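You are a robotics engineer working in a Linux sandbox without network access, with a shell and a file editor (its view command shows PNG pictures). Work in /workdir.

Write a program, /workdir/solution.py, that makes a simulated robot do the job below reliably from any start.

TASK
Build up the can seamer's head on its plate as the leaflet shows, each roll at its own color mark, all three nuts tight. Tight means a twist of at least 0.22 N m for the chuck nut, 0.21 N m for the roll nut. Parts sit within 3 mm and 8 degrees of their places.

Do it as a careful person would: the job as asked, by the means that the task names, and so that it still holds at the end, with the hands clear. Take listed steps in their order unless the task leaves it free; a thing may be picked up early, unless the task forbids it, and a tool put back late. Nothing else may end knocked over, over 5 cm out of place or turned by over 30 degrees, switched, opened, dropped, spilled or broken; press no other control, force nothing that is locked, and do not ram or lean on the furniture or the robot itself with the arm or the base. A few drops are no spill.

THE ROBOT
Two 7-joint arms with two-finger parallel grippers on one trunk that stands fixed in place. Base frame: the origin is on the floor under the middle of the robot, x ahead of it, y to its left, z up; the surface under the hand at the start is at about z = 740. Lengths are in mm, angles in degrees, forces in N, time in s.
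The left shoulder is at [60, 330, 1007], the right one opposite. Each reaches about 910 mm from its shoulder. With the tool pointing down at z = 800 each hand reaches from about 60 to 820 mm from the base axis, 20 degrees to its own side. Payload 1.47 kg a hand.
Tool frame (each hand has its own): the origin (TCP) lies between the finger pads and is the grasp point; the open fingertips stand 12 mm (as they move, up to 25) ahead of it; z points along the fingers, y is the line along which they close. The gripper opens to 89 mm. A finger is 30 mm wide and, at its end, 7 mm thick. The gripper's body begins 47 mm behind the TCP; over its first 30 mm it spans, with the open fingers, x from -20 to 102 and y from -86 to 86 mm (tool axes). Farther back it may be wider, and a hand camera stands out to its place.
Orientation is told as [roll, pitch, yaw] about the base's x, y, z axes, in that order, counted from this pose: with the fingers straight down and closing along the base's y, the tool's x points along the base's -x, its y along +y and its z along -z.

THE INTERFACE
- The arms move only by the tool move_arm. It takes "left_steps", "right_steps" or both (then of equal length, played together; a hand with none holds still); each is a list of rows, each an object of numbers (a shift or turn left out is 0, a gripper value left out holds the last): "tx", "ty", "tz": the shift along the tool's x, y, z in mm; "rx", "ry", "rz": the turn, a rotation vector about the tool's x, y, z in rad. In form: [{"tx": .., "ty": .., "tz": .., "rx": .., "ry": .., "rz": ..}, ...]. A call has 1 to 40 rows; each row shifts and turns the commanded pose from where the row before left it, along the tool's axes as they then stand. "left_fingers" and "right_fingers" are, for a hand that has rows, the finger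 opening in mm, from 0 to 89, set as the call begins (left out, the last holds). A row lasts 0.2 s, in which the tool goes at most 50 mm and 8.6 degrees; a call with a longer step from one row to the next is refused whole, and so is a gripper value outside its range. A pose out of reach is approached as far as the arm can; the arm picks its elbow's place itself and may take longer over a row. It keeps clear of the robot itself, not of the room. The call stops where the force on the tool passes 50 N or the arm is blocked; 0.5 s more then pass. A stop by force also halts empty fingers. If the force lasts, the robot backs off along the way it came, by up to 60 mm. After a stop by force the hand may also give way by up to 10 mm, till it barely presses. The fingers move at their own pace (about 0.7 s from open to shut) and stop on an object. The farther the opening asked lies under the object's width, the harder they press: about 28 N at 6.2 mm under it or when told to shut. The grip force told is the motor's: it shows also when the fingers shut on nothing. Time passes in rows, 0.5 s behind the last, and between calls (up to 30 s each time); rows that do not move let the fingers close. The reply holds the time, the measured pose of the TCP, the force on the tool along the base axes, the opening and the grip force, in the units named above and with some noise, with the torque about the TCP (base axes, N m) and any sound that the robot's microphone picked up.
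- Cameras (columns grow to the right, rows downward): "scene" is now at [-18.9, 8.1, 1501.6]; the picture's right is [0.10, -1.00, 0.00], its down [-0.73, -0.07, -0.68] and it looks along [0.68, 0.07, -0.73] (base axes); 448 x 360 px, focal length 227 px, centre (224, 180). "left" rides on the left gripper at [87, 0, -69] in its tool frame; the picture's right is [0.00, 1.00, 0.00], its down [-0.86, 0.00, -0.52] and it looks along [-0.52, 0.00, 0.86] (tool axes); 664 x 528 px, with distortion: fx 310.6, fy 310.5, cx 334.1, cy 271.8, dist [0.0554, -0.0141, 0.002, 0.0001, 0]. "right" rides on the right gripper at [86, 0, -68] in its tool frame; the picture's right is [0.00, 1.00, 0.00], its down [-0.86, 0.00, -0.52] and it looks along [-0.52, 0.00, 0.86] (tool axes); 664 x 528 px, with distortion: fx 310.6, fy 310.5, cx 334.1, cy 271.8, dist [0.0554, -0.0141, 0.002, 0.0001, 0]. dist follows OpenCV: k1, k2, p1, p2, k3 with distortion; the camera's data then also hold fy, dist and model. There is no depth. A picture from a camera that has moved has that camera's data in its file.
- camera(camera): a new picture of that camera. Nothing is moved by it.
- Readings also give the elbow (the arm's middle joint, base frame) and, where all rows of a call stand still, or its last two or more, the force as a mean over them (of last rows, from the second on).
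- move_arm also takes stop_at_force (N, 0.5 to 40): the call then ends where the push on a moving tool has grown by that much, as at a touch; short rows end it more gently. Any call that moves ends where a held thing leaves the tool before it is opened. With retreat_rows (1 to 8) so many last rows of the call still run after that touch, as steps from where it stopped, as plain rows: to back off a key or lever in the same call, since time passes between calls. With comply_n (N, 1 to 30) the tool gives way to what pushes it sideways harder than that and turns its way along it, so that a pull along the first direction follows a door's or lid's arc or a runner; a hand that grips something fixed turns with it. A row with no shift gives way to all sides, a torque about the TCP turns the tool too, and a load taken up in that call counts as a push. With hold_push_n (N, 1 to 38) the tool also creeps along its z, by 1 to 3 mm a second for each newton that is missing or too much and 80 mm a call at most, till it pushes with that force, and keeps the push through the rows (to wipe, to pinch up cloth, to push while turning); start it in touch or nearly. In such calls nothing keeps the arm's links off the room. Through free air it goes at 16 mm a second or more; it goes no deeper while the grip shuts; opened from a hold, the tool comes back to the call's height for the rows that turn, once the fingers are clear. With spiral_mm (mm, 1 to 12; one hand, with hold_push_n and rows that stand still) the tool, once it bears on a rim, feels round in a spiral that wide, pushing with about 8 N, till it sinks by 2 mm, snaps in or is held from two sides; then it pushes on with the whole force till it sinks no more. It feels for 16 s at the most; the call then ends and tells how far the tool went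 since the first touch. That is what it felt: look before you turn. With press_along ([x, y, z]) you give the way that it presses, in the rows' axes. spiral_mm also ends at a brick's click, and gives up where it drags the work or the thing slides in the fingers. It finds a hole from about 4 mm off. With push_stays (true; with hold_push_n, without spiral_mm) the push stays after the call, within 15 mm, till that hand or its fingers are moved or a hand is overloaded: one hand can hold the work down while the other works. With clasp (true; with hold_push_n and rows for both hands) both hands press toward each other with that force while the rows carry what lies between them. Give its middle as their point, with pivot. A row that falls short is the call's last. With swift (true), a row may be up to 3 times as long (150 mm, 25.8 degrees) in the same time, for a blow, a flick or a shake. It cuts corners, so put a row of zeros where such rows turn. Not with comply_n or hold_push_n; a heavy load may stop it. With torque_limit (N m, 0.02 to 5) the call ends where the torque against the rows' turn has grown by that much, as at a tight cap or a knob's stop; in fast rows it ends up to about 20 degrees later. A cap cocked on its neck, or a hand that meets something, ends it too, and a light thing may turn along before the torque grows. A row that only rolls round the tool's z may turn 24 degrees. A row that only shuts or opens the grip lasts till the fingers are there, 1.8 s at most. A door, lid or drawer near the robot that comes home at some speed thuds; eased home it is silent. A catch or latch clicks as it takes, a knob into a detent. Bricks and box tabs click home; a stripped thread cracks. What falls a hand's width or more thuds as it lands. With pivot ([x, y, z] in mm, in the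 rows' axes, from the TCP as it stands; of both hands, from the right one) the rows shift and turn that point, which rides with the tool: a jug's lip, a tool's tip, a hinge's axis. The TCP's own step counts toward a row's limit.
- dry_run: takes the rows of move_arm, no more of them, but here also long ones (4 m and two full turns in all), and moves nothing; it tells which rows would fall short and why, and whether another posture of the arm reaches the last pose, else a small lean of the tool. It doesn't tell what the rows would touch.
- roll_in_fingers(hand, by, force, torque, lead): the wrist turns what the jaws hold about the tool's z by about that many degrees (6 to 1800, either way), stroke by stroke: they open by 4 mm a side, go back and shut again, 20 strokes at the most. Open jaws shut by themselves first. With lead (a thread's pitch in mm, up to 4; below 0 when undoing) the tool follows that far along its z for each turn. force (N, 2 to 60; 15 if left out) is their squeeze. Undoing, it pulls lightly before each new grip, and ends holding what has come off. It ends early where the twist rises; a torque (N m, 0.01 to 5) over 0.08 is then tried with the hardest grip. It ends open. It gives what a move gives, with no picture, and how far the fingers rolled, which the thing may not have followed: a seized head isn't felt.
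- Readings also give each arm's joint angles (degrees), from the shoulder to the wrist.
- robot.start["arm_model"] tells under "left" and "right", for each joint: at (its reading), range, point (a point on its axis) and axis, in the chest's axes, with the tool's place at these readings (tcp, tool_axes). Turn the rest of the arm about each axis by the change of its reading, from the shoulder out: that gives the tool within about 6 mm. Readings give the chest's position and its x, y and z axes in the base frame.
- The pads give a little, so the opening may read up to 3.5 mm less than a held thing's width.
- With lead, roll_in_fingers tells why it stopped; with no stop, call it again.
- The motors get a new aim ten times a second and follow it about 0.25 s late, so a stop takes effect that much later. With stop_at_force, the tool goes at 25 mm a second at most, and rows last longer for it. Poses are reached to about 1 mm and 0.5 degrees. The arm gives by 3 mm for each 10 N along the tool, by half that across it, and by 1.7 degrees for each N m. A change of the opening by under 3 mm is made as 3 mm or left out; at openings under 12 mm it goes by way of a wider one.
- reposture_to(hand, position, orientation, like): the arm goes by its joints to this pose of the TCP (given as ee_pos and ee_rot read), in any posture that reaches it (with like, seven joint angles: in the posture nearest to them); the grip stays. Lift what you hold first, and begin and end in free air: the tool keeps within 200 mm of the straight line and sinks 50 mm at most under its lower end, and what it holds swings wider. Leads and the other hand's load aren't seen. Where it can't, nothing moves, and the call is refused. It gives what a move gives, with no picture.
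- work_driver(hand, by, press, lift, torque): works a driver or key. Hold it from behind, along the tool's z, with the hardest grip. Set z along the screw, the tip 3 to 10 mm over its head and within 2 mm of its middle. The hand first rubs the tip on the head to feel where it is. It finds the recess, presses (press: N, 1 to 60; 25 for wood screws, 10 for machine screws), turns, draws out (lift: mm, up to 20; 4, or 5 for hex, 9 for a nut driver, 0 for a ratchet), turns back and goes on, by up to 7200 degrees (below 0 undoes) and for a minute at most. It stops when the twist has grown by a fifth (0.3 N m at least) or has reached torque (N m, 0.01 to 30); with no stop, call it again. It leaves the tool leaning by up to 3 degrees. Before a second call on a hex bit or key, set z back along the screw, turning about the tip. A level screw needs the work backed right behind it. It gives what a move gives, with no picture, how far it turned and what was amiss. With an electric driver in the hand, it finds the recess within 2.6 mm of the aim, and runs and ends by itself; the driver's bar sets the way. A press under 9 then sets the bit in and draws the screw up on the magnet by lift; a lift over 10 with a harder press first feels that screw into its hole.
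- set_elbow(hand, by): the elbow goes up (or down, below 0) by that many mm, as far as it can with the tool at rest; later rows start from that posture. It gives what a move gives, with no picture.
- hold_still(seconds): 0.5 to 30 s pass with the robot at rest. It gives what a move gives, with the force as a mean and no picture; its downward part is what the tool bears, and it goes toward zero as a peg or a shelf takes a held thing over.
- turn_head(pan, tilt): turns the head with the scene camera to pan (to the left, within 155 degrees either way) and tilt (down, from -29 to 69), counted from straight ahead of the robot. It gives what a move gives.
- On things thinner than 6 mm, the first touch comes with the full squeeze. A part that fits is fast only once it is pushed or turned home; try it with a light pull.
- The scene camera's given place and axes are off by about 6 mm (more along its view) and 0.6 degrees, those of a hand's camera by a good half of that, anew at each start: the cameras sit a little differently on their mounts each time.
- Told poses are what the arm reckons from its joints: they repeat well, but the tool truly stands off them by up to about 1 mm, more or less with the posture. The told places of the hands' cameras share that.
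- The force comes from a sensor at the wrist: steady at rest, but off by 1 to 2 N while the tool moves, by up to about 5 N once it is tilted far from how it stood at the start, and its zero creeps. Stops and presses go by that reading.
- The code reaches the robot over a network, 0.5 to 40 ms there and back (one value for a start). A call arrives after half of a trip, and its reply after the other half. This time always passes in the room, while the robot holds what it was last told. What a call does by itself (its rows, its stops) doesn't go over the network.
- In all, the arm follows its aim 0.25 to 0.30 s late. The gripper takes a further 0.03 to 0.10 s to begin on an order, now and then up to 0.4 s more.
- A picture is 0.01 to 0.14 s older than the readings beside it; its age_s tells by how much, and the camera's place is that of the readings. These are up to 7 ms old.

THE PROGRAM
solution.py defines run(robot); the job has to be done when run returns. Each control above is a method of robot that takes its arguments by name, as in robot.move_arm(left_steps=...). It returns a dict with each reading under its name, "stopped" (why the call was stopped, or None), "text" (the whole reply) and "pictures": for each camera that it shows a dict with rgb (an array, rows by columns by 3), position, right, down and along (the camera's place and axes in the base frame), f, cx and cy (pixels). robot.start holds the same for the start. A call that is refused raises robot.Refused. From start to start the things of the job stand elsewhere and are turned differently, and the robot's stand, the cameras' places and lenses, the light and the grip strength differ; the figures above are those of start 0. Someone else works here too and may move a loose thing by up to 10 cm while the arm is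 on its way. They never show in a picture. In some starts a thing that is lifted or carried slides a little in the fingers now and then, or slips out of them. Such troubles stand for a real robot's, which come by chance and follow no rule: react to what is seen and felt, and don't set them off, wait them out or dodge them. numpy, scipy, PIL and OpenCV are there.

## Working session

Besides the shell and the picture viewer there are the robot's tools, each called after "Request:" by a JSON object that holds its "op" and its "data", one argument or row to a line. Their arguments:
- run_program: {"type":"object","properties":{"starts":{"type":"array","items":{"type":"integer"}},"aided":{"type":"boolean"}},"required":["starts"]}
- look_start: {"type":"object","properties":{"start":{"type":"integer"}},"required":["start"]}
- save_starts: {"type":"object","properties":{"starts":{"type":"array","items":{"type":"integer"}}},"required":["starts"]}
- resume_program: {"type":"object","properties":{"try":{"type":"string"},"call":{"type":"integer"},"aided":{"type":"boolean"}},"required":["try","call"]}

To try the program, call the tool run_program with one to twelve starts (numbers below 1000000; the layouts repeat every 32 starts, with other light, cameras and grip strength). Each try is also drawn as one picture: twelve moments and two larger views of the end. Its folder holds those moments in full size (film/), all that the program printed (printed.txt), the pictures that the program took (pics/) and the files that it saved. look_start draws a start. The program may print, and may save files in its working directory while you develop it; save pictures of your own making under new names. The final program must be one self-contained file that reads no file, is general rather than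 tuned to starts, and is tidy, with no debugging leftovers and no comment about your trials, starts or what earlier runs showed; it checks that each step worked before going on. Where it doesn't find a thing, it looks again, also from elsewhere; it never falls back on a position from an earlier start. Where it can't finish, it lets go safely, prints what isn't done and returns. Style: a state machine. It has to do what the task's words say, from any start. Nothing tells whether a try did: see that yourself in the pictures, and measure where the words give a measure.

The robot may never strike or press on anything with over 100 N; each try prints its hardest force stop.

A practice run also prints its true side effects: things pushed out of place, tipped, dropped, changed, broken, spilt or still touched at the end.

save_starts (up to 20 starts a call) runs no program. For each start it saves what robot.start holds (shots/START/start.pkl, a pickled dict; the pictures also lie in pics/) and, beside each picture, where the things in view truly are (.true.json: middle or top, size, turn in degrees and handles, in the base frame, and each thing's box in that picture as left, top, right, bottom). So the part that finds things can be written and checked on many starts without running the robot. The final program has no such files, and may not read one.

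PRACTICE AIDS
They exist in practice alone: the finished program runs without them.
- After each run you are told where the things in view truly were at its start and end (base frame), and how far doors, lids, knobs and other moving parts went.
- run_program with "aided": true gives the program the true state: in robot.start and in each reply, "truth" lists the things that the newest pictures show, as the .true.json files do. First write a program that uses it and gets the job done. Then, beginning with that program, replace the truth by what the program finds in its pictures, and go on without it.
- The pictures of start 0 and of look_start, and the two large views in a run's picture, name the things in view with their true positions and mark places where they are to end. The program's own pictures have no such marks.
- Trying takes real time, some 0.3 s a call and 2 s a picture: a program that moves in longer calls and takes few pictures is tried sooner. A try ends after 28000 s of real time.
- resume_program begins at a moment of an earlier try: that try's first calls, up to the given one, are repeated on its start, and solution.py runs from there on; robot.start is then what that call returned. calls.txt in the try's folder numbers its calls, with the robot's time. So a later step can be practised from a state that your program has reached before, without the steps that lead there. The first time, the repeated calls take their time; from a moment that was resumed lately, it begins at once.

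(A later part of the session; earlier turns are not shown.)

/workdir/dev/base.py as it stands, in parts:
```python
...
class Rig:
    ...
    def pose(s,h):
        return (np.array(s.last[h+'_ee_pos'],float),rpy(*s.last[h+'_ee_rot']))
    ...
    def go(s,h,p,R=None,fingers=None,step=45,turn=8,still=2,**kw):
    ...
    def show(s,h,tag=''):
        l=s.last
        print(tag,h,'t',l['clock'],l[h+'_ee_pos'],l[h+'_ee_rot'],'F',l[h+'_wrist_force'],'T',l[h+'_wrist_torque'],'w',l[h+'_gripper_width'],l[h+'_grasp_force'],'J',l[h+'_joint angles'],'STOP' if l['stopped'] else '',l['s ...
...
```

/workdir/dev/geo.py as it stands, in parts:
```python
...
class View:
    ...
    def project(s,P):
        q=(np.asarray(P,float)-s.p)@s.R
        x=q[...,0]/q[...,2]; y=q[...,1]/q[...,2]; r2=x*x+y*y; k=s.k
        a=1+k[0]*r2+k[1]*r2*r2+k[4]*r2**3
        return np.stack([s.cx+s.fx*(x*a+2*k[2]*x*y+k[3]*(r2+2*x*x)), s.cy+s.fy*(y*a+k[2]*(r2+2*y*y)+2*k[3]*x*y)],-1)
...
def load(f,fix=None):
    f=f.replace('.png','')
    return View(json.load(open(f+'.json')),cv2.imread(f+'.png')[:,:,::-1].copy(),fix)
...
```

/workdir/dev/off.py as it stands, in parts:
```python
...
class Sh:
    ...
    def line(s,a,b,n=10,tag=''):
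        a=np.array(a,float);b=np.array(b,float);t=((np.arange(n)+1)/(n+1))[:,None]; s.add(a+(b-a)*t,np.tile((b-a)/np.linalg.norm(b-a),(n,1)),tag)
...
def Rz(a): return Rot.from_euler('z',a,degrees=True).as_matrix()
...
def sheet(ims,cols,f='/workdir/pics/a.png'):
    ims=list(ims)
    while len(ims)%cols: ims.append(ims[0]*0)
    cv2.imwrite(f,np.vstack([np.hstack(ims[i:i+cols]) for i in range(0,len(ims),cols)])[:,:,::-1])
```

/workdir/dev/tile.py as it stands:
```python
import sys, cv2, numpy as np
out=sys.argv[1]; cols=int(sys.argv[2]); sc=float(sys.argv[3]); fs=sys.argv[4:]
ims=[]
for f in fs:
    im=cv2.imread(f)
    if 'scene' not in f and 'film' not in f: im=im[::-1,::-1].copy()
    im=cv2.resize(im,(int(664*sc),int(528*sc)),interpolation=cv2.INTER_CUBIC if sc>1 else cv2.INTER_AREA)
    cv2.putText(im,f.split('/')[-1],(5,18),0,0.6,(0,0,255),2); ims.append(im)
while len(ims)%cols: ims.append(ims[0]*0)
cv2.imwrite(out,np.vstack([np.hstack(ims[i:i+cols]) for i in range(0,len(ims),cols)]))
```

```bash
cd /workdir; cut -c1-330 runs/005_start0/printed.txt | sed 's/ J \[.*\]//' | head -120; cd runs/005_start0/pics; F=($(ls *.png | grep -v ^000)); echo ${F[@]}; python3 ../../../dev/tile.py /workdir/pics/a.png 6 0.48 ${F[@]}
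```

```text
go [400 260 900] left t 2.0 [399.8, 260.2, 900.1] [0.0, 19.8, 0.1] F [0.1, -0.3, -0.2] T [0.04, 0.02, -0.01] w 88.7 0.0  
go [400 260 900] left t 3.8 [400.0, 260.1, 900.1] [-0.1, 20.3, 0.1] F [-0.1, 0.1, -0.2] T [-0.02, -0.02, 0.01] w 88.7 0.2  
go [400 260 900] left t 5.6 [399.9, 260.1, 900.2] [0.0, 19.8, -0.4] F [0.1, 0.1, -0.1] T [-0.02, 0.01, 0.01] w 70.1 0.0  
go [400 260 900] left t 7.4 [400.1, 260.1, 900.1] [-0.1, 20.3, 0.1] F [0.2, 0.0, 0.1] T [0.01, 0.01, 0.01] w 52.1 0.1  
go [400 260 900] left t 9.2 [399.9, 260.1, 900.2] [0.0, 19.8, 0.1] F [0.0, -0.1, 0.0] T [0.02, -0.02, 0.0] w 40.0 0.0  
go [400 260 900] left t 11.0 [399.9, 260.1, 899.1] [0.0, 19.8, 0.1] F [0.1, 0.0, 0.0] T [0.0, -0.01, 0.0] w 27.9 0.1  
go [400 260 900] left t 12.9 [400.1, 260.0, 899.9] [-0.1, 20.3, 0.1] F [-0.2, 0.0, -0.2] T [0.0, -0.04, 0.01] w 16.1 0.0  
go [400 260 900] left t 14.7 [400.0, 259.8, 900.0] [0.5, 19.9, 0.1] F [0.2, 0.1, 0.0] T [-0.02, 0.01, 0.02] w 0.0 22.4  
go [400 260 775] left t 16.9 [399.7, 259.6, 775.2] [-0.3, 0.0, -0.2] F [0.1, 0.3, 0.0] T [-0.04, 0.02, 0.0] w 0.0 22.2  
go [400 260 740] left t 20.4 [400.4, 259.2, 764.2] [-0.3, 0.0, -0.2] F [0.0, 0.0, 0.1] T [0.0, 0.0, 0.0] w 0.0 22.8 STOP stopped in row 15 (left hand): the force on the tool changed by as much as was asked; the commanded pose now lies on the row's line, as far along as the tool got
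   |left joints allow a turn about the tool's z of: [0.0, -360.0] | stopped in row 15 (left hand): the force on the tool changed by as much as was asked; the commanded pose now lies on the row's line, as far along as the tool got
tip 0 24.21282273762352
 left t 21.4 [400.4, 259.2, 764.2] [-0.3, 0.0, -0.2] F [0.2, 0.2, 0.5] T [-0.01, 0.0, 0.0] w 0.0 22.7  
go [400 260 775] left t 22.6 [399.2, 260.4, 775.0] [0.1, -0.1, 0.3] F [0.4, 0.1, -0.2] T [-0.02, 0.06, 0.0] w 0.0 22.3  
go [400 260 775] left t 24.4 [400.1, 259.2, 774.8] [0.1, -0.1, -0.2] F [0.0, -0.1, -0.1] T [0.02, 0.0, 0.0] w 27.9 0.1  
go [400 260 740] left t 27.2 [400.3, 259.3, 764.9] [0.1, 0.0, -0.2] F [0.0, -0.2, -0.1] T [0.01, -0.01, 0.0] w 27.9 0.1 STOP stopped in row 12 (left hand): the force on the tool changed by as much as was asked; the commanded pose now lies on the row's line, as far along as the tool 
   |left joints allow a turn about the tool's z of: [0.0, -360.0] | stopped in row 12 (left hand): the force on the tool changed by as much as was asked; the commanded pose now lies on the row's line, as far along as the tool got
tip 28 24.735439523567486
 left t 28.2 [400.3, 259.3, 765.0] [0.1, -0.1, -0.2] F [-0.1, -0.1, 0.0] T [0.0, -0.02, 0.0] w 27.9 0.1  
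go [400 260 775] left t 29.4 [400.4, 259.9, 774.9] [0.1, 0.4, 0.3] F [0.2, 0.2, -0.4] T [-0.04, 0.03, 0.0] w 27.9 0.1  
go [400 260 775] left t 31.2 [399.5, 259.8, 774.6] [-0.3, -0.3, -0.2] F [-0.2, 0.0, -0.2] T [-0.01, -0.03, 0.0] w 52.1 0.1  
go [400 260 740] left t 34.8 [399.8, 260.1, 762.3] [0.2, -0.2, -0.2] F [-0.2, 0.0, 0.6] T [0.01, 0.01, -0.01] w 52.1 0.1 STOP stopped in row 15 (left hand): the force on the tool changed by as much as was asked; the commanded pose now lies on the row's line, as far along as the tool
   |left joints allow a turn about the tool's z of: [0.0, -360.0] | stopped in row 15 (left hand): the force on the tool changed by as much as was asked; the commanded pose now lies on the row's line, as far along as the tool got
tip 52 22.278149575458038
 left t 35.8 [399.8, 260.0, 762.3] [0.2, -0.2, -0.2] F [-0.3, 0.3, 0.4] T [-0.02, -0.03, 0.0] w 52.1 0.0  
go [400 260 775] left t 37.0 [400.3, 259.7, 774.9] [0.1, 0.2, 0.3] F [0.1, 0.1, -0.2] T [-0.03, 0.01, 0.0] w 52.1 0.1  
go [400 260 775] left t 38.8 [400.2, 260.1, 774.7] [-0.3, 0.2, -0.3] F [-0.5, 0.3, -0.3] T [-0.06, -0.06, 0.0] w 88.7 0.1  
go [400 260 740] left t 44.3 [399.8, 260.2, 752.1] [-0.2, -0.1, 0.2] F [-0.2, -0.1, 0.6] T [0.03, -0.01, 0.01] w 88.7 0.0 STOP stopped in row 25 (left hand): the force on the tool changed by as much as was asked; the commanded pose now lies on the row's line, as far along as the too
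   |left joints allow a turn about the tool's z of: [0.0, -360.0] | stopped in row 25 (left hand): the force on the tool changed by as much as was asked; the commanded pose now lies on the row's line, as far along as the tool got
tip 89 11.998479694203972
 left t 45.4 [399.7, 260.2, 752.1] [-0.2, -0.2, 0.2] F [0.1, 0.0, 0.4] T [0.03, -0.02, -0.01] w 88.7 0.2  
go [400 260 775] left t 46.5 [399.7, 260.0, 775.6] [0.3, -0.1, 0.2] F [0.0, -0.2, -0.3] T [0.02, 0.01, 0.0] w 88.7 0.1  
go [400  60 900] left t 49.9 [399.4, 59.9, 899.6] [-0.1, 0.0, 89.7] F [0.1, 0.1, -0.3] T [-0.03, 0.02, 0.0] w 35.6 0.0  
go [400  60 900] left t 51.1 [400.4, 60.2, 899.5] [0.4, 0.1, 90.2] F [0.2, -0.1, -0.2] T [0.01, 0.04, 0.0] w 35.6 0.1  
go [ 400 -250 1000] right t 52.9 [400.0, -249.2, 999.7] [0.2, -0.2, 30.2] F [-0.3, 0.0, 0.1] T [0.0, -0.03, 0.0] w 88.7 0.1  
go [400  60 900] left t 55.5 [399.8, 59.9, 900.3] [-0.1, -0.1, 29.9] F [0.0, -0.4, -0.1] T [0.06, 0.01, 0.0] w 35.6 0.0  
go [ 282.9  -67.6 1059.3] right t 57.8 [283.5, -67.4, 1058.0] [-0.4, -48.7, 30.3] F [-0.1, 0.7, 0.3] T [-0.11, 0.01, -0.07] w 88.7 0.0  
go [ 282.9   -7.6 1009.3] right t 59.2 [283.2, -7.8, 1010.0] [-0.2, -49.2, 30.1] F [-0.1, 0.6, 0.4] T [-0.09, 0.03, -0.08] w 88.7 0.1  
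go [400  60 900] left t 60.8 [399.7, 60.0, 900.3] [-0.1, -0.1, 29.9] F [-0.2, -0.3, -0.3] T [0.04, -0.03, 0.0] w 59.5 0.1  
go [400  60 900] left t 64.6 [399.6, 60.2, 900.1] [-0.2, -0.2, 119.9] F [-0.1, -0.3, 0.0] T [0.04, -0.01, 0.01] w 35.6 0.0  
go [ 400 -250 1000] right t 67.3 [399.9, -250.6, 999.2] [0.2, 0.2, 0.1] F [0.0, -0.1, -0.1] T [0.0, 0.01, 0.0] w 88.7 0.1  
go [ 400  300 1000] left t 71.2 [399.9, 300.5, 998.9] [-0.3, -0.1, 0.4] F [0.0, -0.3, -0.3] T [0.04, -0.01, 0.0] w 88.7 0.0  
===== spacer
go [ 524 -104  880] right t 73.4 [524.2, -104.5, 879.7] [-0.2, 0.1, 0.1] F [-0.3, -0.1, 0.1] T [0.01, -0.04, 0.0] w 56.1 0.1  
go [ 524.  -104.   796.2] right t 74.8 [524.2, -103.7, 796.2] [0.1, 0.0, -0.4] F [-0.3, -0.1, 0.1] T [0.02, -0.04, 0.0] w 56.1 0.1  
go [ 524.  -104.   796.2] right t 75.8 [524.1, -103.6, 796.2] [0.2, -0.1, 0.1] F [-0.1, 0.0, 0.0] T [0.0, -0.01, -0.01] w 56.1 0.2  
go [ 524.  -104.   796.2] right t 76.8 [524.2, -104.8, 796.0] [-0.3, -0.1, 0.1] F [-0.3, 0.1, -0.1] T [-0.02, -0.04, -0.01] w 56.1 0.1  
go [ 524.  -104.   766.2] right t 78.2 [524.1, -104.2, 766.5] [0.1, 0.0, 0.1] F [-0.2, -0.1, 0.0] T [0.01, -0.03, 0.0] w 56.1 0.1  
go [ 524.  -104.   766.2] right t 79.2 [523.8, -103.7, 766.5] [0.1, 0.0, 0.1] F [-0.2, 0.0, -0.2] T [0.0, -0.02, -0.01] w 56.1 0.1  
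go [ 524.  -104.   766.2] right t 80.1 [523.9, -103.8, 765.4] [0.1, 0.0, -0.4] F [-0.2, -0.1, -0.2] T [0.01, -0.02, -0.01] w 56.1 0.0  
go [ 524.  -104.   766.2] right t 81.7 [524.2, -104.5, 766.9] [-0.4, -0.1, 0.2] F [-0.2, -0.4, -0.1] T [-0.02, 0.0, -0.01] w 34.7 27.4  
   |right joints allow a turn about the tool's z of: [360.0, -60.0]
go [ 524.  -104.   878.9] right t 83.3 [524.2, -104.2, 878.4] [0.0, 0.2, -0.2] F [-0.1, 0.1, -0.8] T [-0.02, -0.01, -0.01] w 34.7 28.1  
go [640.3  10.8 878.9] right t 85.2 [640.5, 11.2, 879.3] [0.3, 0.0, 0.2] F [-0.3, 0.1, -1.0] T [-0.02, -0.04, 0.0] w 34.7 27.6  
go [640.3  10.8 868.9] right t 86.3 [640.0, 11.1, 868.6] [-0.2, 0.0, 0.2] F [-0.1, -0.1, -1.0] T [0.02, -0.01, -0.01] w 34.7 27.5  
go [640.3  10.8 868.9] right t 87.3 [640.0, 11.0, 869.6] [-0.2, 0.0, -0.3] F [-0.1, -0.1, -0.9] T [0.01, -0.01, -0.01] w 34.7 27.5  
go [640.3  10.8 868.9] right t 88.3 [640.3, 11.0, 868.9] [0.3, 0.0, 0.2] F [-0.1, -0.2, -1.1] T [0.01, -0.02, 0.0] w 34.7 27.4  
go [640.3  10.8 805.9] right t 95.5 [640.3, 10.5, 810.5] [-0.2, 0.0, -0.3] F [-0.4, -0.1, -0.1] T [-0.01, -0.01, -0.01] w 34.7 28.0 STOP stopped in row 33 (right hand): the force on the tool changed by as much as was asked; the commanded pose now lies on the row's line, as far alon
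   |right joints allow a turn about the tool's z of: [350.0, -20.0] | stopped in row 33 (right hand): the force on the tool changed by as much as was asked; the commanded pose now lies on the row's line, as far along as the tool got
height over plate 1.6000000000000227
go [640.3  10.5 810.5] right t 97.2 [640.3, 10.5, 810.5] [-0.2, 0.0, -0.3] F [-0.1, 0.0, -0.1] T [-0.01, 0.0, 0.0] w 46.5 0.1  
go [640.3  10.5 890.5] right t 98.5 [640.4, 10.7, 890.9] [-0.2, 0.0, -0.3] F [-0.2, 0.1, -0.1] T [-0.01, -0.01, -0.01] w 46.5 0.0  
===== chuck
go [ 564 -362  880] right t 101.4 [564.3, -361.5, 880.4] [-0.2, 0.1, 4.3] F [-0.2, 0.1, -0.1] T [-0.02, -0.02, -0.01] w 72.5 0.0  
go [ 564.  -362.   794.3] right t 102.8 [563.2, -361.9, 794.2] [0.2, -0.1, 4.7] F [-0.3, -0.1, -0.3] T [0.0, -0.03, 0.0] w 72.5 0.0  
go [ 564.  -362.   794.3] right t 103.7 [564.8, -363.1, 794.3] [-0.3, -0.1, 4.3] F [-0.2, 0.2, -0.2] T [-0.04, -0.02, 0.0] w 72.5 0.0  
go [ 564.  -362.   794.3] right t 104.7 [563.4, -361.0, 794.5] [0.2, -0.1, 4.8] F [-0.3, 0.2, -0.3] T [-0.04, -0.03, -0.01] w 72.5 0.1  
go [ 564.  -362.   764.3] right t 106.3 [564.6, -362.2, 763.6] [-0.2, 0.1, 4.3] F [-0.2, -0.1, 0.0] T [0.02, -0.01, -0.02] w 72.5 0.1  
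go [ 564.  -362.   764.3] right t 107.3 [563.6, -362.2, 765.0] [0.0, 0.1, 4.6] F [-0.2, 0.1, -0.2] T [-0.04, -0.04, -0.01] w 72.5 0.1  
go [ 564.  -362.   764.3] right t 108.3 [564.5, -361.8, 763.8] [0.0, 0.1, 4.6] F [-0.3, 0.1, 0.0] T [-0.02, -0.02, -0.01] w 72.5 0.1  
go [ 564.  -362.   764.3] right t 109.9 [564.1, -362.0, 764.1] [0.1, -0.2, 4.5] F [-0.5, 0.3, -0.3] T [0.0, -0.02, -0.01] w 52.1 28.2  
   |right joints allow a turn about the tool's z of: [360.0, -30.0]
go [ 564.  -362.   876.1] right t 111.5 [563.7, -361.7, 876.5] [0.0, -0.2, 4.6] F [-0.2, 0.0, -2.5] T [0.0, -0.01, -0.02] w 52.1 27.4  
go [640.3  10.8 876.1] right t 114.3 [641.3, 9.8, 875.3] [0.0, 0.3, -0.2] F [-0.1, 0.0, -2.3] T [-0.01, -0.01, -0.02] w 52.1 27.9  
go [640.3  10.8 866.1] right t 115.5 [640.9, 11.1, 866.5] [0.0, -0.1, -0.2] F [-0.3, 0.2, -2.3] T [-0.03, -0.05, -0.01] w 52.1 27.6  
go [640.3  10.8 866.1] right t 116.5 [640.4, 10.8, 866.2] [0.0, -0.1, 0.3] F [-0.2, 0.1, -2.5] T [-0.02, -0.03, -0.01] w 52.1 28.3  
go [640.3  10.8 822.1] right t 122.0 [640.1, 10.4, 827.4] [0.0, 0.0, -0.2] F [-0.2, -0.3, -1.8] T [0.02, -0.04, -0.01] w 52.1 27.8 STOP stopped in row 25 (right hand): the force on the tool changed by as much as was asked; the commanded pose now lies on the row's line, as far along 
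   |right joints allow a turn about the tool's z of: [340.0, -50.0] | stopped in row 25 (right hand): the force on the tool changed by as much as was asked; the commanded pose now lies on the row's line, as far along as the tool got
height over plate 21.299999999999955
go [640.1  10.4 827.4] right t 123.6 [640.0, 10.5, 827.3] [0.0, 0.0, -0.2] F [0.0, 0.1, -0.1] T [-0.02, 0.01, -0.01] w 62.3 0.0  
go [640.1  10.4 907.4] right t 125.0 [640.7, 10.2, 907.1] [0.0, 0.0, -0.2] F [-0.1, 0.0, -0.1] T [-0.02, -0.02, -0.01] w 62.3 0.0  
===== nut
go [ 459 -159  880] right t 127.2 [459.1, -159.0, 879.3] [-0.1, 0.0, -0.2] F [-0.1, 0.0, -0.1] T [-0.01, 0.0, 0.0] w 54.2 0.1  
go [ 459.  -159.   796.4] right t 128.6 [458.9, -158.6, 796.8] [0.4, -0.2, 0.2] F [-0.1, 0.0, -0.1] T [-0.01, -0.01, 0.0] w 54.2 0.2  
go [ 459.  -159.   796.4] right t 129.5 [458.8, -159.6, 796.6] [-0.4, 0.3, 0.1] F [-0.2, 0.0, -0.1] T [-0.01, -0.03, -0.01] w 54.2 0.1  
go [ 459.  -159.   796.4] right t 130.5 [459.5, -158.5, 796.8] [0.2, -0.2, 0.1] F [-0.3, 0.1, -0.1] T [-0.02, -0.03, -0.01] w 54.2 0.0  
go [ 459.  -159.   766.4] right t 132.1 [458.8, -159.5, 765.6] [0.2, -0.2, 0.1] F [-0.2, 0.0, -0.2] T [-0.01, -0.03, -0.01] w 54.2 0.1  
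go [ 459.  -159.   766.4] right t 133.1 [458.6, -158.5, 766.8] [-0.4, 0.3, -0.4] F [-0.3, 0.0, -0.2] T [-0.01, -0.03, -0.01] w 54.2 0.1  
go [ 459.  -159.   766.4] right t 134.1 [459.8, -159.6, 766.7] [0.2, -0.2, 0.1] F [-0.2, 0.1, -0.1] T [-0.02, -0.04, -0.01] w 54.2 0.0  
go [ 459.  -159.   766.4] right t 135.7 [458.5, -158.6, 765.8] [0.2, 0.2, 0.1] F [-0.4, 0.0, -0.4] T [0.0, -0.05, -0.01] w 34.1 28.2  
   |right joints allow a turn about the tool's z of: [360.0, -60.0]
go [ 459.  -159.   877.8] right t 137.3 [458.6, -158.4, 878.2] [-0.3, 0.1, 0.1] F [-0.4, 0.0, -0.6] T [-0.01, -0.06, -0.01] w 34.1 28.2  
go [640.3  10.8 877.8] right t 139.5 [640.8, 10.3, 878.0] [-0.1, -0.2, -0.1] F [-0.2, -0.1, -0.6] T [0.0, -0.03, -0.02] w 34.1 27.7  
go [640.3  10.8 867.8] right t 140.7 [640.1, 10.8, 867.4] [0.3, -0.1, -0.1] F [-0.2, -0.1, -0.6] T [0.01, -0.02, 0.0] w 34.1 28.1  
go [640.3  10.8 867.8] right t 141.7 [640.2, 10.8, 868.3] [-0.2, -0.1, -0.1] F [-0.2, 0.0, -0.7] T [-0.01, -0.02, 0.0] w 34.1 27.4  
go [640.3  10.8 867.8] right t 142.7 [640.2, 10.8, 868.4] [-0.2, -0.1, -0.1] F [-0.1, -0.1, -0.6] T [0.01, -0.02, 0.0] w 34.1 27.9  
go [640.3  10.8 840.8] right t 144.5 [640.2, 10.3, 862.4] [-0.1, 0.2, 0.2] F [-0.5, -0.5, -0.5] T [0.01, -0.01, -0.01] w 34.1 27.6 STOP stopped in row 6 (right hand): the force on the tool changed by as much as was asked; the commanded pose now lies on the row's line, as far along a
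   |right joints allow a turn about the tool's z of: [330.0, -40.0] | stopped in row 6 (right hand): the force on the tool changed by as much as was asked; the commanded pose now lies on the row's line, as far along as the tool got
height over plate 54.60000000000002
   |fingers rolled: 1210.0 | strokes: 7
 right t 210.3 [640.1, 10.2, 857.5] [0.0, -0.2, 50.3] F [-0.2, 0.1, -0.2] T [-0.04, -0.02, -0.01] w 51.1 0.0  
height over plate 49.700000000000045 [{'name': 'chuck spacer', 'centre': [640.0, 10.0, 793.0], 'size': [36.0, 36.0, 19.0], 'yaw': 45.0, 'tilt': 0, 'foot_top_z': [784.0, 803.0]}, {'name': 'seaming chuck', 'centre': [640.0, 10.0, 811.0], 'size': [52.0, 52.0, 17.0], 'yaw': 0.0, 'tilt': 0, 'foot_top_z': [803.0, 820.0]}, {'name': 'ro
go [640.1  10.2 857.5] right t 211.9 [640.1, 10.2, 857.5] [0.0, -0.2, 50.3] F [-0.2, 0.1, -0.3] T [-0.04, -0.02, -0.01] w 44.0 0.0  
go [640.1  10.2 937.5] right t 213.3 [640.2, 9.8, 937.3] [0.0, -0.3, 50.3] F [-0.2, 0.1, -0.2] T [-0.03, -0.02, -0.01] w 44.0 0.0  
003_left.png 006_left.png 008_left.png 010_left.png 013_left.png 015_left.png 017_left.png 047_right.png 050_right.png 052_right.png 061_right.png 067_right.png 069_right.png 075_right.png 078_right.png 081_right.png 087_right.png 093_right.png 095_right.png 100_right.png 103_right.png 106_right.png 112_right.png 118_right.png 120_right.png 125_right.png 128_right.png 131_right.png 134_right.png
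```

View /workdir/pics/a.png

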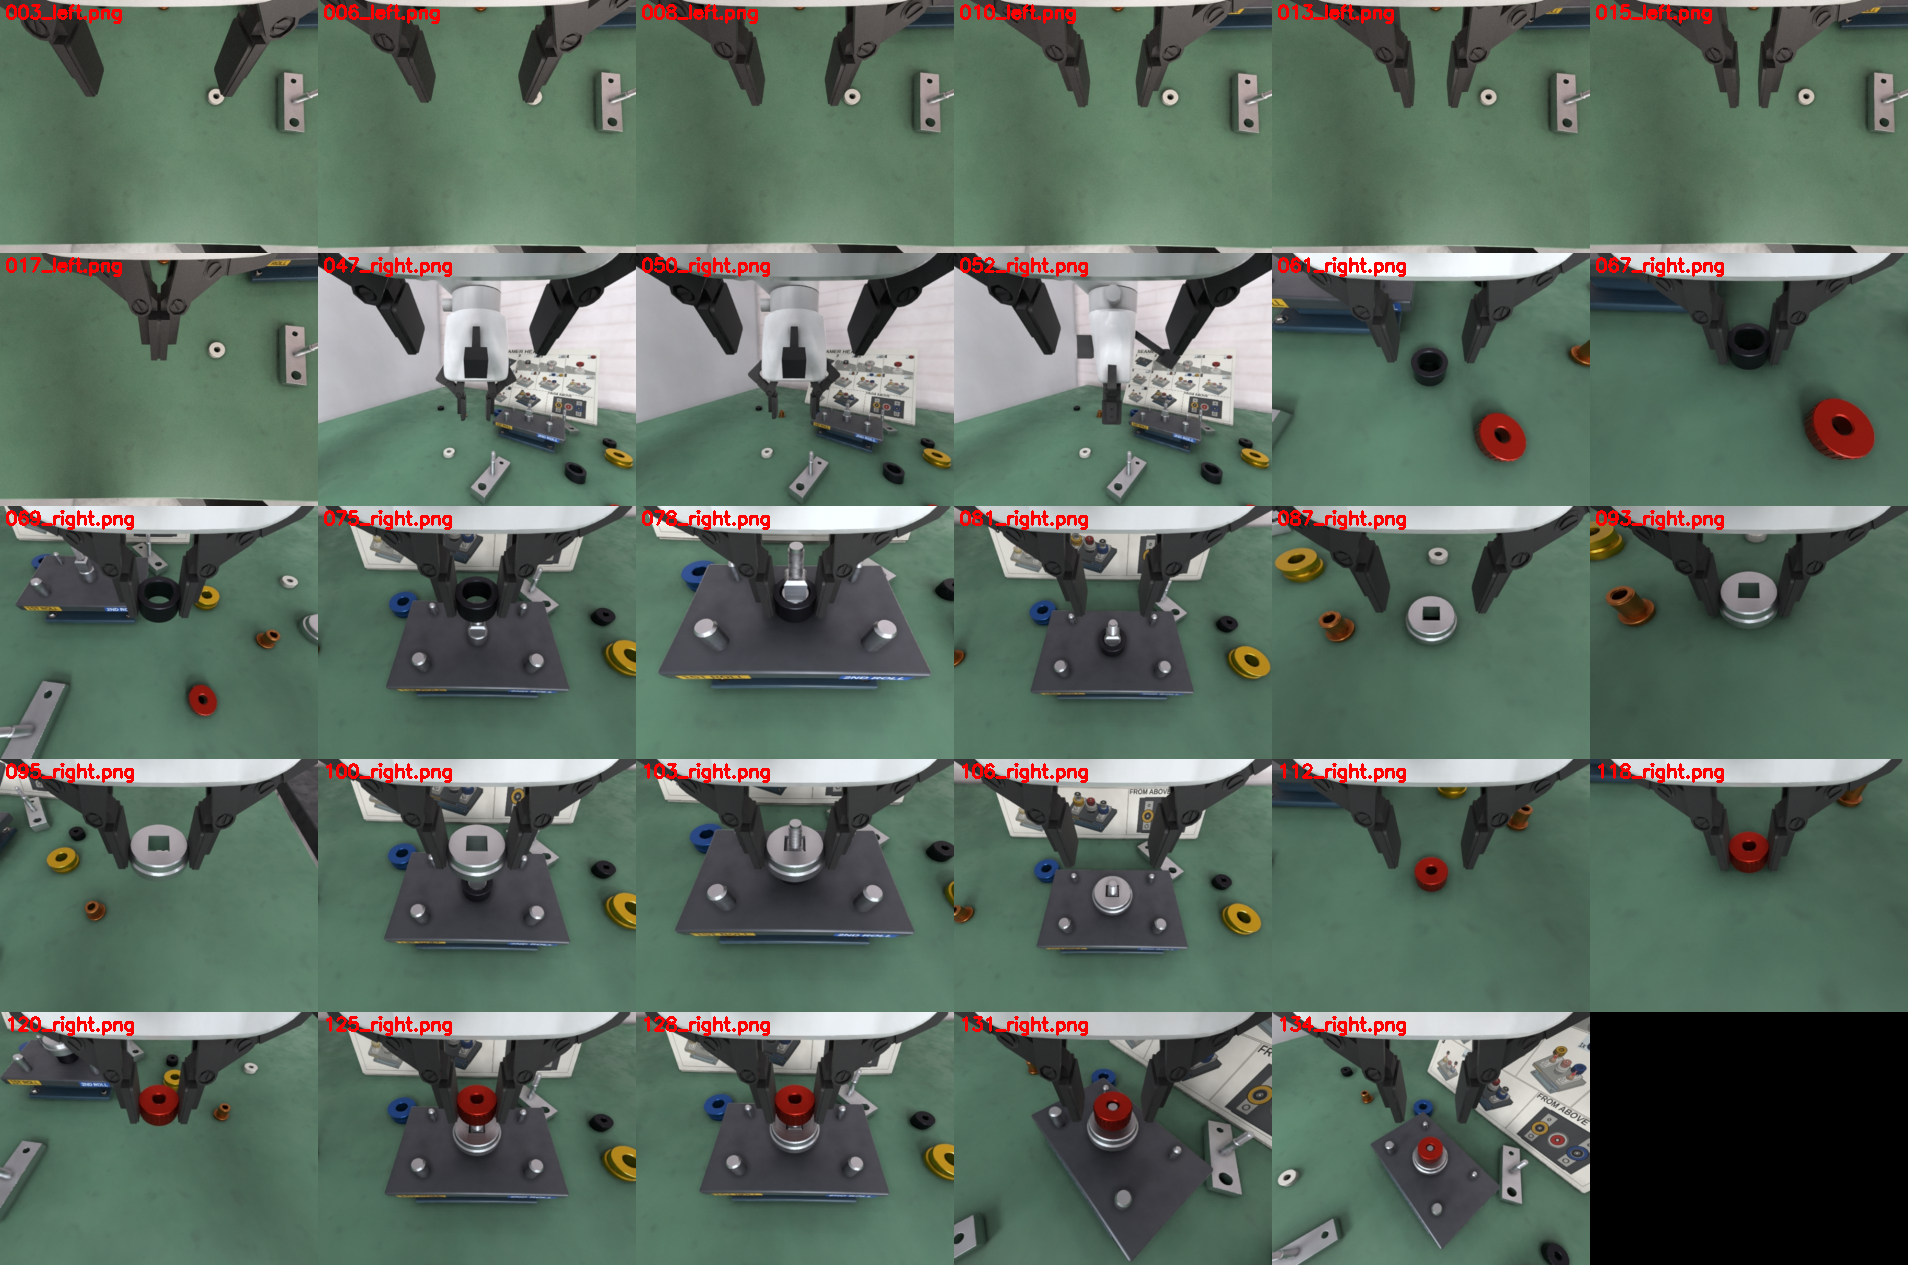

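```bash
cd /workdir; tail -12 runs/005_start0/calls.txt; cat dev/base.py > solution.py; cat >> solution.py <<'E'
def extra(r):
    print('   |'+' | '.join(l for l in r['text'].split('\n') if not l.startswith(('left_','right_','chest','head','clock'))), [k for k in r if not k.startswith(('left_','right_'))], r['stopped'])
def tr(r,n):
    print([ (t['centre'],t['yaw'],t['tilt'],t['foot_top_z']) for t in r.get('truth',[]) if t['name']==n])
def run(robot):
    g=Rig(robot); h='right'
    g.show(h); tr(robot.camera(camera=h),'chuck nut')
    for by in (90,180,180,360,360,720,720,720):
        t=time.time()
        g.last=r=robot.roll_in_fingers(hand=h,by=by,force=15,torque=0.3,lead=2.5); extra(r); g.show(h); tr(robot.camera(camera=h),'chuck nut'); print(time.time()-t)
    p,R=g.pose(h)
    g.go(h,p,R,fingers=0,still=4)
    for i in range(8):
        g.last=r=robot.move_arm(right_steps=[{'rz':np.radians(.5)}]*2+[{'rz':0}]*2); g.show(h); 
        if abs(r['right_wrist_torque'][2])>.4: break
    extra(r);tr(robot.camera(camera=h),'chuck nut')
E
```

```text
100 139.5 s move_arm
101 140.7 s move_arm
102 141.7 s move_arm
103 142.7 s move_arm
104 142.7 s camera
105 144.5 s move_arm
106 144.5 s camera
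107 210.3 s roll_in_fingers
108 210.3 s camera
109 211.9 s move_arm
110 213.3 s move_arm
111 213.3 s camera
```

Request:
{"op": "resume_program", "data": {
  "try": "runs/005_start0",
  "call": 107,
  "aided": true
}}

```text
start 0: the program ran to its end; ended at 433 s after 27 calls; force stops 0; side effects: head chuck nut is still touched; picture: runs/006_start0/film.png
truly, at the start (base frame, mm): chuck spacer middle [524.0, -104.0, 749.0], turned 45.0 degrees; seaming chuck middle [564.0, -362.0, 748.0], turned 4.0 degrees; roll arm middle [429.0, 36.0, 770.0], turned -98.0 degrees; bronze bushing middle [636.0, 250.0, 751.0], turned -24.0 degrees; gold seaming roll middle [630.0, -192.0, 748.0], turned -147.0 degrees; thrust collar middle [441.0, 159.0, 744.0], turned 124.0 degrees; roll arm middle [750.0, -83.0, 770.0], turned -55.0 degrees; bronze bushing middle [545.0, -272.0, 751.0], turned -47.0 degrees; blue seaming roll middle [721.0, 134.0, 748.0], turned 19.0 degrees; thrust collar middle [675.0, -362.0, 744.0], turned -97.0 degrees; chuck nut middle [459.0, -159.0, 748.0], turned -26.0 degrees; roll nut middle [639.0, 373.0, 747.0], turned -62.0 degrees; roll nut middle [699.0, -190.0, 747.0], turned -44.0 degrees
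truly, at the end (base frame, mm): chuck spacer middle [640.0, 10.0, 793.0], turned 45.0 degrees; seaming chuck middle [640.0, 10.0, 811.0], turned 0.0 degrees; roll arm middle [429.0, 36.0, 770.0], turned -98.0 degrees; bronze bushing middle [636.0, 250.0, 751.0], turned -24.0 degrees; gold seaming roll middle [630.0, -192.0, 748.0], turned -147.0 degrees; thrust collar middle [441.0, 159.0, 744.0], turned 124.0 degrees; roll arm middle [750.0, -83.0, 770.0], turned -55.0 degrees; bronze bushing middle [545.0, -272.0, 751.0], turned -47.0 degrees; blue seaming roll middle [721.0, 134.0, 748.0], turned 19.0 degrees; thrust collar middle [675.0, -362.0, 744.0], turned -97.0 degrees; chuck nut middle [640.0, 10.0, 828.0], turned 3.0 degrees; roll nut middle [639.0, 373.0, 747.0], turned -62.0 degrees; roll nut middle [699.0, -190.0, 747.0], turned -44.0 degrees; leaflet middle [913.0, 29.0, 873.0], turned -90.0 degrees
[0.0, -0.2, -0.5] T [0.01, 0.02, -0.01] w 49.9 0.2 J [20.9, 49.8, 16.2, 63.7, -13.3, 69.1, -40.6] STOP the twist at the wrist rose to the torque asked for
[([640.0, 10.0, 828.0], 5.0, 0, [820.0, 836.0])]
18.738293170928955
   |fingers rolled: 212.0 | strokes: 4 | stopped: the twist at the wrist rose to the torque asked for ['stopped', 'text', 'clock', 'chest position', 'chest axes', 'head pan, tilt', 'fingers rolled', 'strokes', 'truth', 'pictures'] the twist at the wrist rose to the torque asked for
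 right t 420.4 [640.0, 10.3, 851.2] [0.0, -0.8, -133.3] F [0.1, -0.1, -0.5] T [-0.01, 0.04, -0.02] w 49.3 0.0 J [23.9, 49.1, 11.0, 64.4, -9.2, 68.1, -11.9] STOP the twist at the wrist rose to the torque asked for
[([640.0, 10.0, 828.0], 4.0, 0, [820.0, 836.0])]
11.08915901184082
go [640.   10.3 851.2] right t 422.2 [640.0, 10.3, 851.2] [0.1, -0.8, -133.2] F [-0.3, -0.2, -0.2] T [0.05, 0.11, 0.1] w 33.2 28.0 J [23.9, 49.1, 11.0, 64.4, -9.3, 68.2, -12.0]  
 right t 423.6 [640.0, 10.3, 851.2] [0.1, -0.8, -133.7] F [0.5, -0.4, -0.3] T [0.1, 0.13, 0.34] w 33.2 27.5 J [24.0, 49.1, 11.0, 64.4, -9.2, 68.2, -11.6]  
 right t 425.0 [640.0, 10.3, 851.2] [0.0, -0.8, -134.7] F [0.2, 0.0, -0.4] T [-0.14, -0.07, 0.35] w 33.2 27.7 J [24.1, 49.0, 10.8, 64.4, -9.0, 68.1, -10.6]  
 right t 426.4 [640.1, 10.3, 851.1] [0.0, -0.8, -135.7] F [0.2, -0.3, -0.5] T [-0.08, -0.06, 0.35] w 33.2 28.1 J [24.1, 49.0, 10.6, 64.4, -8.8, 68.1, -9.7]  
 right t 427.7 [640.1, 10.2, 851.1] [-0.1, -0.8, -136.9] F [0.1, -0.4, -0.6] T [0.15, 0.08, 0.26] w 33.5 28.2 J [24.2, 49.0, 10.5, 64.4, -8.6, 68.1, -8.6]  
 right t 429.1 [640.1, 10.2, 851.1] [-0.1, -0.8, -137.7] F [0.3, -0.4, -0.6] T [-0.07, -0.01, 0.28] w 33.5 27.5 J [24.3, 49.0, 10.3, 64.4, -8.4, 68.1, -7.9]  
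 right t 430.5 [640.1, 10.2, 851.1] [-0.1, -0.8, -138.7] F [0.1, -0.6, -0.5] T [0.18, 0.09, 0.2] w 33.5 28.0 J [24.4, 49.0, 10.2, 64.4, -8.3, 68.1, -7.0]  
 right t 431.9 [640.1, 10.2, 851.0] [-0.2, -0.8, -139.6] F [0.3, -0.3, -0.6] T [-0.06, -0.02, 0.23] w 33.5 27.8 J [24.4, 49.0, 10.0, 64.4, -8.1, 68.0, -6.2]  
 right t 433.2 [640.1, 10.3, 851.0] [-0.1, -0.9, -141.0] F [0.2, -0.1, -0.6] T [-0.05, -0.03, 0.17] w 33.5 27.5 J [24.6, 49.1, 9.7, 64.2, -8.0, 68.2, -4.9]  
   |right joints allow a turn about the tool's z of: [200.0, -180.0] ['stopped', 'text', 'clock', "right joints allow a turn about the tool's z of", 'chest position', 'chest axes', 'head pan, tilt', 'truth', 'pictures'] None
[([640.0, 10.0, 828.0], 3.0, 0, [820.0, 836.0])]
```

```bash
cd /workdir; cat $(ls -d runs/* | tail -1)/printed.txt | cut -c1-420
```

```text
 right t 210.3 [640.1, 10.3, 857.5] [0.0, -0.2, 50.3] F [-0.2, 0.1, -0.2] T [-0.04, -0.02, -0.01] w 51.1 0.0 J [41.5, 48.4, -18.4, 66.0, 14.9, 67.6, 153.0]  
[([640.0, 10.0, 833.0], -146.0, 0, [825.0, 841.0])]
   |fingers rolled: 90.0 | strokes: 2 ['stopped', 'text', 'clock', 'chest position', 'chest axes', 'head pan, tilt', 'fingers rolled', 'strokes', 'truth', 'pictures'] None
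 right t 231.1 [640.0, 9.8, 857.2] [0.0, 0.0, 80.5] F [0.1, -0.1, -0.3] T [0.0, 0.03, -0.01] w 49.3 0.1 J [38.3, 47.9, -13.1, 65.8, 10.5, 67.4, 124.8]  
[([640.0, 10.0, 833.0], 125.0, 0, [825.0, 841.0])]
7.3740074634552
   |fingers rolled: 180.0 | strokes: 2 ['stopped', 'text', 'clock', 'chest position', 'chest axes', 'head pan, tilt', 'fingers rolled', 'strokes', 'truth', 'pictures'] None
 right t 248.0 [640.1, 10.6, 856.5] [-0.2, 0.1, 80.5] F [-0.1, -0.2, -0.1] T [0.01, -0.01, -0.01] w 49.3 0.1 J [38.6, 48.1, -13.4, 65.6, 10.5, 67.4, 125.0]  
[([640.0, 10.0, 832.0], -55.0, 0, [824.0, 840.0])]
5.849503517150879
   |fingers rolled: 180.0 | strokes: 2 ['stopped', 'text', 'clock', 'chest position', 'chest axes', 'head pan, tilt', 'fingers rolled', 'strokes', 'truth', 'pictures'] None
 right t 264.8 [639.9, 9.4, 855.5] [0.0, 0.1, 80.3] F [0.0, -0.1, -0.2] T [0.0, 0.01, 0.0] w 49.3 0.1 J [38.5, 48.1, -13.5, 65.9, 10.8, 67.3, 124.9]  
[([640.0, 10.0, 831.0], 125.0, 0, [823.0, 839.0])]
5.953492641448975
   |fingers rolled: 360.0 | strokes: 3 ['stopped', 'text', 'clock', 'chest position', 'chest axes', 'head pan, tilt', 'fingers rolled', 'strokes', 'truth', 'pictures'] None
 right t 292.8 [639.9, 10.3, 854.3] [0.4, 0.3, 80.5] F [0.0, 0.0, -0.3] T [0.0, 0.01, -0.01] w 49.3 0.0 J [38.5, 48.9, -13.6, 64.6, 11.0, 68.2, 124.7]  
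[([640.0, 10.0, 830.0], 126.0, 0, [822.0, 838.0])]
9.739245891571045
   |fingers rolled: 360.0 | strokes: 3 ['stopped', 'text', 'clock', 'chest position', 'chest axes', 'head pan, tilt', 'fingers rolled', 'strokes', 'truth', 'pictures'] None
 right t 320.8 [640.3, 10.2, 852.7] [0.7, 0.0, 80.1] F [-0.2, 0.0, -0.5] T [-0.01, -0.02, -0.01] w 49.3 0.1 J [38.3, 49.0, -13.6, 64.6, 11.4, 68.1, 124.8]  
[([640.0, 10.0, 828.0], 125.0, 0, [820.0, 836.0])]
11.004899978637695
   |fingers rolled: 117.0 | strokes: 3 | stopped: the twist at the wrist rose to the torque asked for ['stopped', 'text', 'clock', 'chest position', 'chest axes', 'head pan, tilt', 'fingers rolled', 'strokes', 'truth', 'pictures'] the twist at the wrist rose to the torque asked for
 right t 344.4 [640.6, 9.9, 852.3] [-0.1, -0.8, -163.7] F [-0.2, -0.2, -0.4] T [0.02, -0.01, -0.02] w 49.6 0.1 J [26.3, 48.7, 6.7, 64.4, -5.2, 68.0, 16.4] STOP the twist at the wrist rose to the torque asked for
[([640.0, 10.0, 828.0], 6.0, 0, [820.0, 836.0])]
8.252599716186523
   |fingers rolled: 270.0 | strokes: 7 | stopped: the twist at the wrist rose to the torque asked for ['stopped', 'text', 'clock', 'chest position', 'chest axes', 'head pan, tilt', 'fingers rolled', 'strokes', 'truth', 'pictures'] the twist at the wrist rose to the torque asked for
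 right t 394.0 [640.3, 10.1, 851.5] [-0.6, -0.7, -102.8] F [0.0, -0.2, -0.5] T [0.01, 0.02, -0.01] w 49.9 0.2 J [20.9, 49.8, 16.2, 63.7, -13.3, 69.1, -40.6] STOP the twist at the wrist rose to the torque asked for
[([640.0, 10.0, 828.0], 5.0, 0, [820.0, 836.0])]
18.738293170928955
   |fingers rolled: 212.0 | strokes: 4 | stopped: the twist at the wrist rose to the torque asked for ['stopped', 'text', 'clock', 'chest position', 'chest axes', 'head pan, tilt', 'fingers rolled', 'strokes', 'truth', 'pictures'] the twist at the wrist rose to the torque asked for
 right t 420.4 [640.0, 10.3, 851.2] [0.0, -0.8, -133.3] F [0.1, -0.1, -0.5] T [-0.01, 0.04, -0.02] w 49.3 0.0 J [23.9, 49.1, 11.0, 64.4, -9.2, 68.1, -11.9] STOP the twist at the wrist rose to the torque asked for
[([640.0, 10.0, 828.0], 4.0, 0, [820.0, 836.0])]
11.08915901184082
go [640.   10.3 851.2] right t 422.2 [640.0, 10.3, 851.2] [0.1, -0.8, -133.2] F [-0.3, -0.2, -0.2] T [0.05, 0.11, 0.1] w 33.2 28.0 J [23.9, 49.1, 11.0, 64.4, -9.3, 68.2, -12.0]  
 right t 423.6 [640.0, 10.3, 851.2] [0.1, -0.8, -133.7] F [0.5, -0.4, -0.3] T [0.1, 0.13, 0.34] w 33.2 27.5 J [24.0, 49.1, 11.0, 64.4, -9.2, 68.2, -11.6]  
 right t 425.0 [640.0, 10.3, 851.2] [0.0, -0.8, -134.7] F [0.2, 0.0, -0.4] T [-0.14, -0.07, 0.35] w 33.2 27.7 J [24.1, 49.0, 10.8, 64.4, -9.0, 68.1, -10.6]  
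 right t 426.4 [640.1, 10.3, 851.1] [0.0, -0.8, -135.7] F [0.2, -0.3, -0.5] T [-0.08, -0.06, 0.35] w 33.2 28.1 J [24.1, 49.0, 10.6, 64.4, -8.8, 68.1, -9.7]  
 right t 427.7 [640.1, 10.2, 851.1] [-0.1, -0.8, -136.9] F [0.1, -0.4, -0.6] T [0.15, 0.08, 0.26] w 33.5 28.2 J [24.2, 49.0, 10.5, 64.4, -8.6, 68.1, -8.6]  
 right t 429.1 [640.1, 10.2, 851.1] [-0.1, -0.8, -137.7] F [0.3, -0.4, -0.6] T [-0.07, -0.01, 0.28] w 33.5 27.5 J [24.3, 49.0, 10.3, 64.4, -8.4, 68.1, -7.9]  
 right t 430.5 [640.1, 10.2, 851.1] [-0.1, -0.8, -138.7] F [0.1, -0.6, -0.5] T [0.18, 0.09, 0.2] w 33.5 28.0 J [24.4, 49.0, 10.2, 64.4, -8.3, 68.1, -7.0]  
 right t 431.9 [640.1, 10.2, 851.0] [-0.2, -0.8, -139.6] F [0.3, -0.3, -0.6] T [-0.06, -0.02, 0.23] w 33.5 27.8 J [24.4, 49.0, 10.0, 64.4, -8.1, 68.0, -6.2]  
 right t 433.2 [640.1, 10.3, 851.0] [-0.1, -0.9, -141.0] F [0.2, -0.1, -0.6] T [-0.05, -0.03, 0.17] w 33.5 27.5 J [24.6, 49.1, 9.7, 64.2, -8.0, 68.2, -4.9]  
   |right joints allow a turn about the tool's z of: [200.0, -180.0] ['stopped', 'text', 'clock', "right joints allow a turn about the tool's z of", 'chest position', 'chest axes', 'head pan, tilt', 'truth', 'pictures'] None
[([640.0, 10.0, 828.0], 3.0, 0, [820.0, 836.0])]
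```

```bash
cd /workdir/dev; cat > hand.py <<'E'
from off import *
D='/workdir/runs/005_start0/pics/'
R0=np.diag([-1.,1,-1])
ims=[]
for f,yaw,ax in[('047_right',30,1),('050_right',30,1),('052_right',120,0)]:
    v=load(D+f,np.array([0,5.,-11,0,0,0])*0); R=Rz(yaw)@R0; s=3
    a=np.arange(-115,115,1/s); z=np.arange(-200,40,1/s)
    P=np.zeros((len(z),len(a),3)); P[...,ax]=a[None]; P[...,2]=z[:,None]
    uv=v.project(P@R.T+[400,60,900]).astype(np.float32); im=cv2.remap(v.rgb,uv[...,0],uv[...,1],cv2.INTER_CUBIC)
    im=(255*(im/255.)**.6).astype(np.uint8)
    for k in range(-100,120,20): cv2.line(im,((k+115)*s,0),((k+115)*s,999),(255,255,0),1); cv2.putText(im,str(k),((k+115)*s,12),0,.4,(255,0,0))
    for k in range(-200,40,20): cv2.line(im,(0,(k+200)*s),(999,(k+200)*s),(255,255,0),1); cv2.putText(im,str(k),(0,(k+200)*s),0,.4,(255,0,0))
    ims.append(im)
sheet(ims,3)
im=[ (255*(cv2.resize(cv2.imread(D+f)[300:528,60:600][::-1,::-1,::-1],None,fx=1.8,fy=1.8,interpolation=2)/255.)**.55).astype(np.uint8) for f in('003_left.png','010_left.png')]
sheet(im,2,'/workdir/pics/b.png')
E
python3 hand.py
```

```text
(no output)
```

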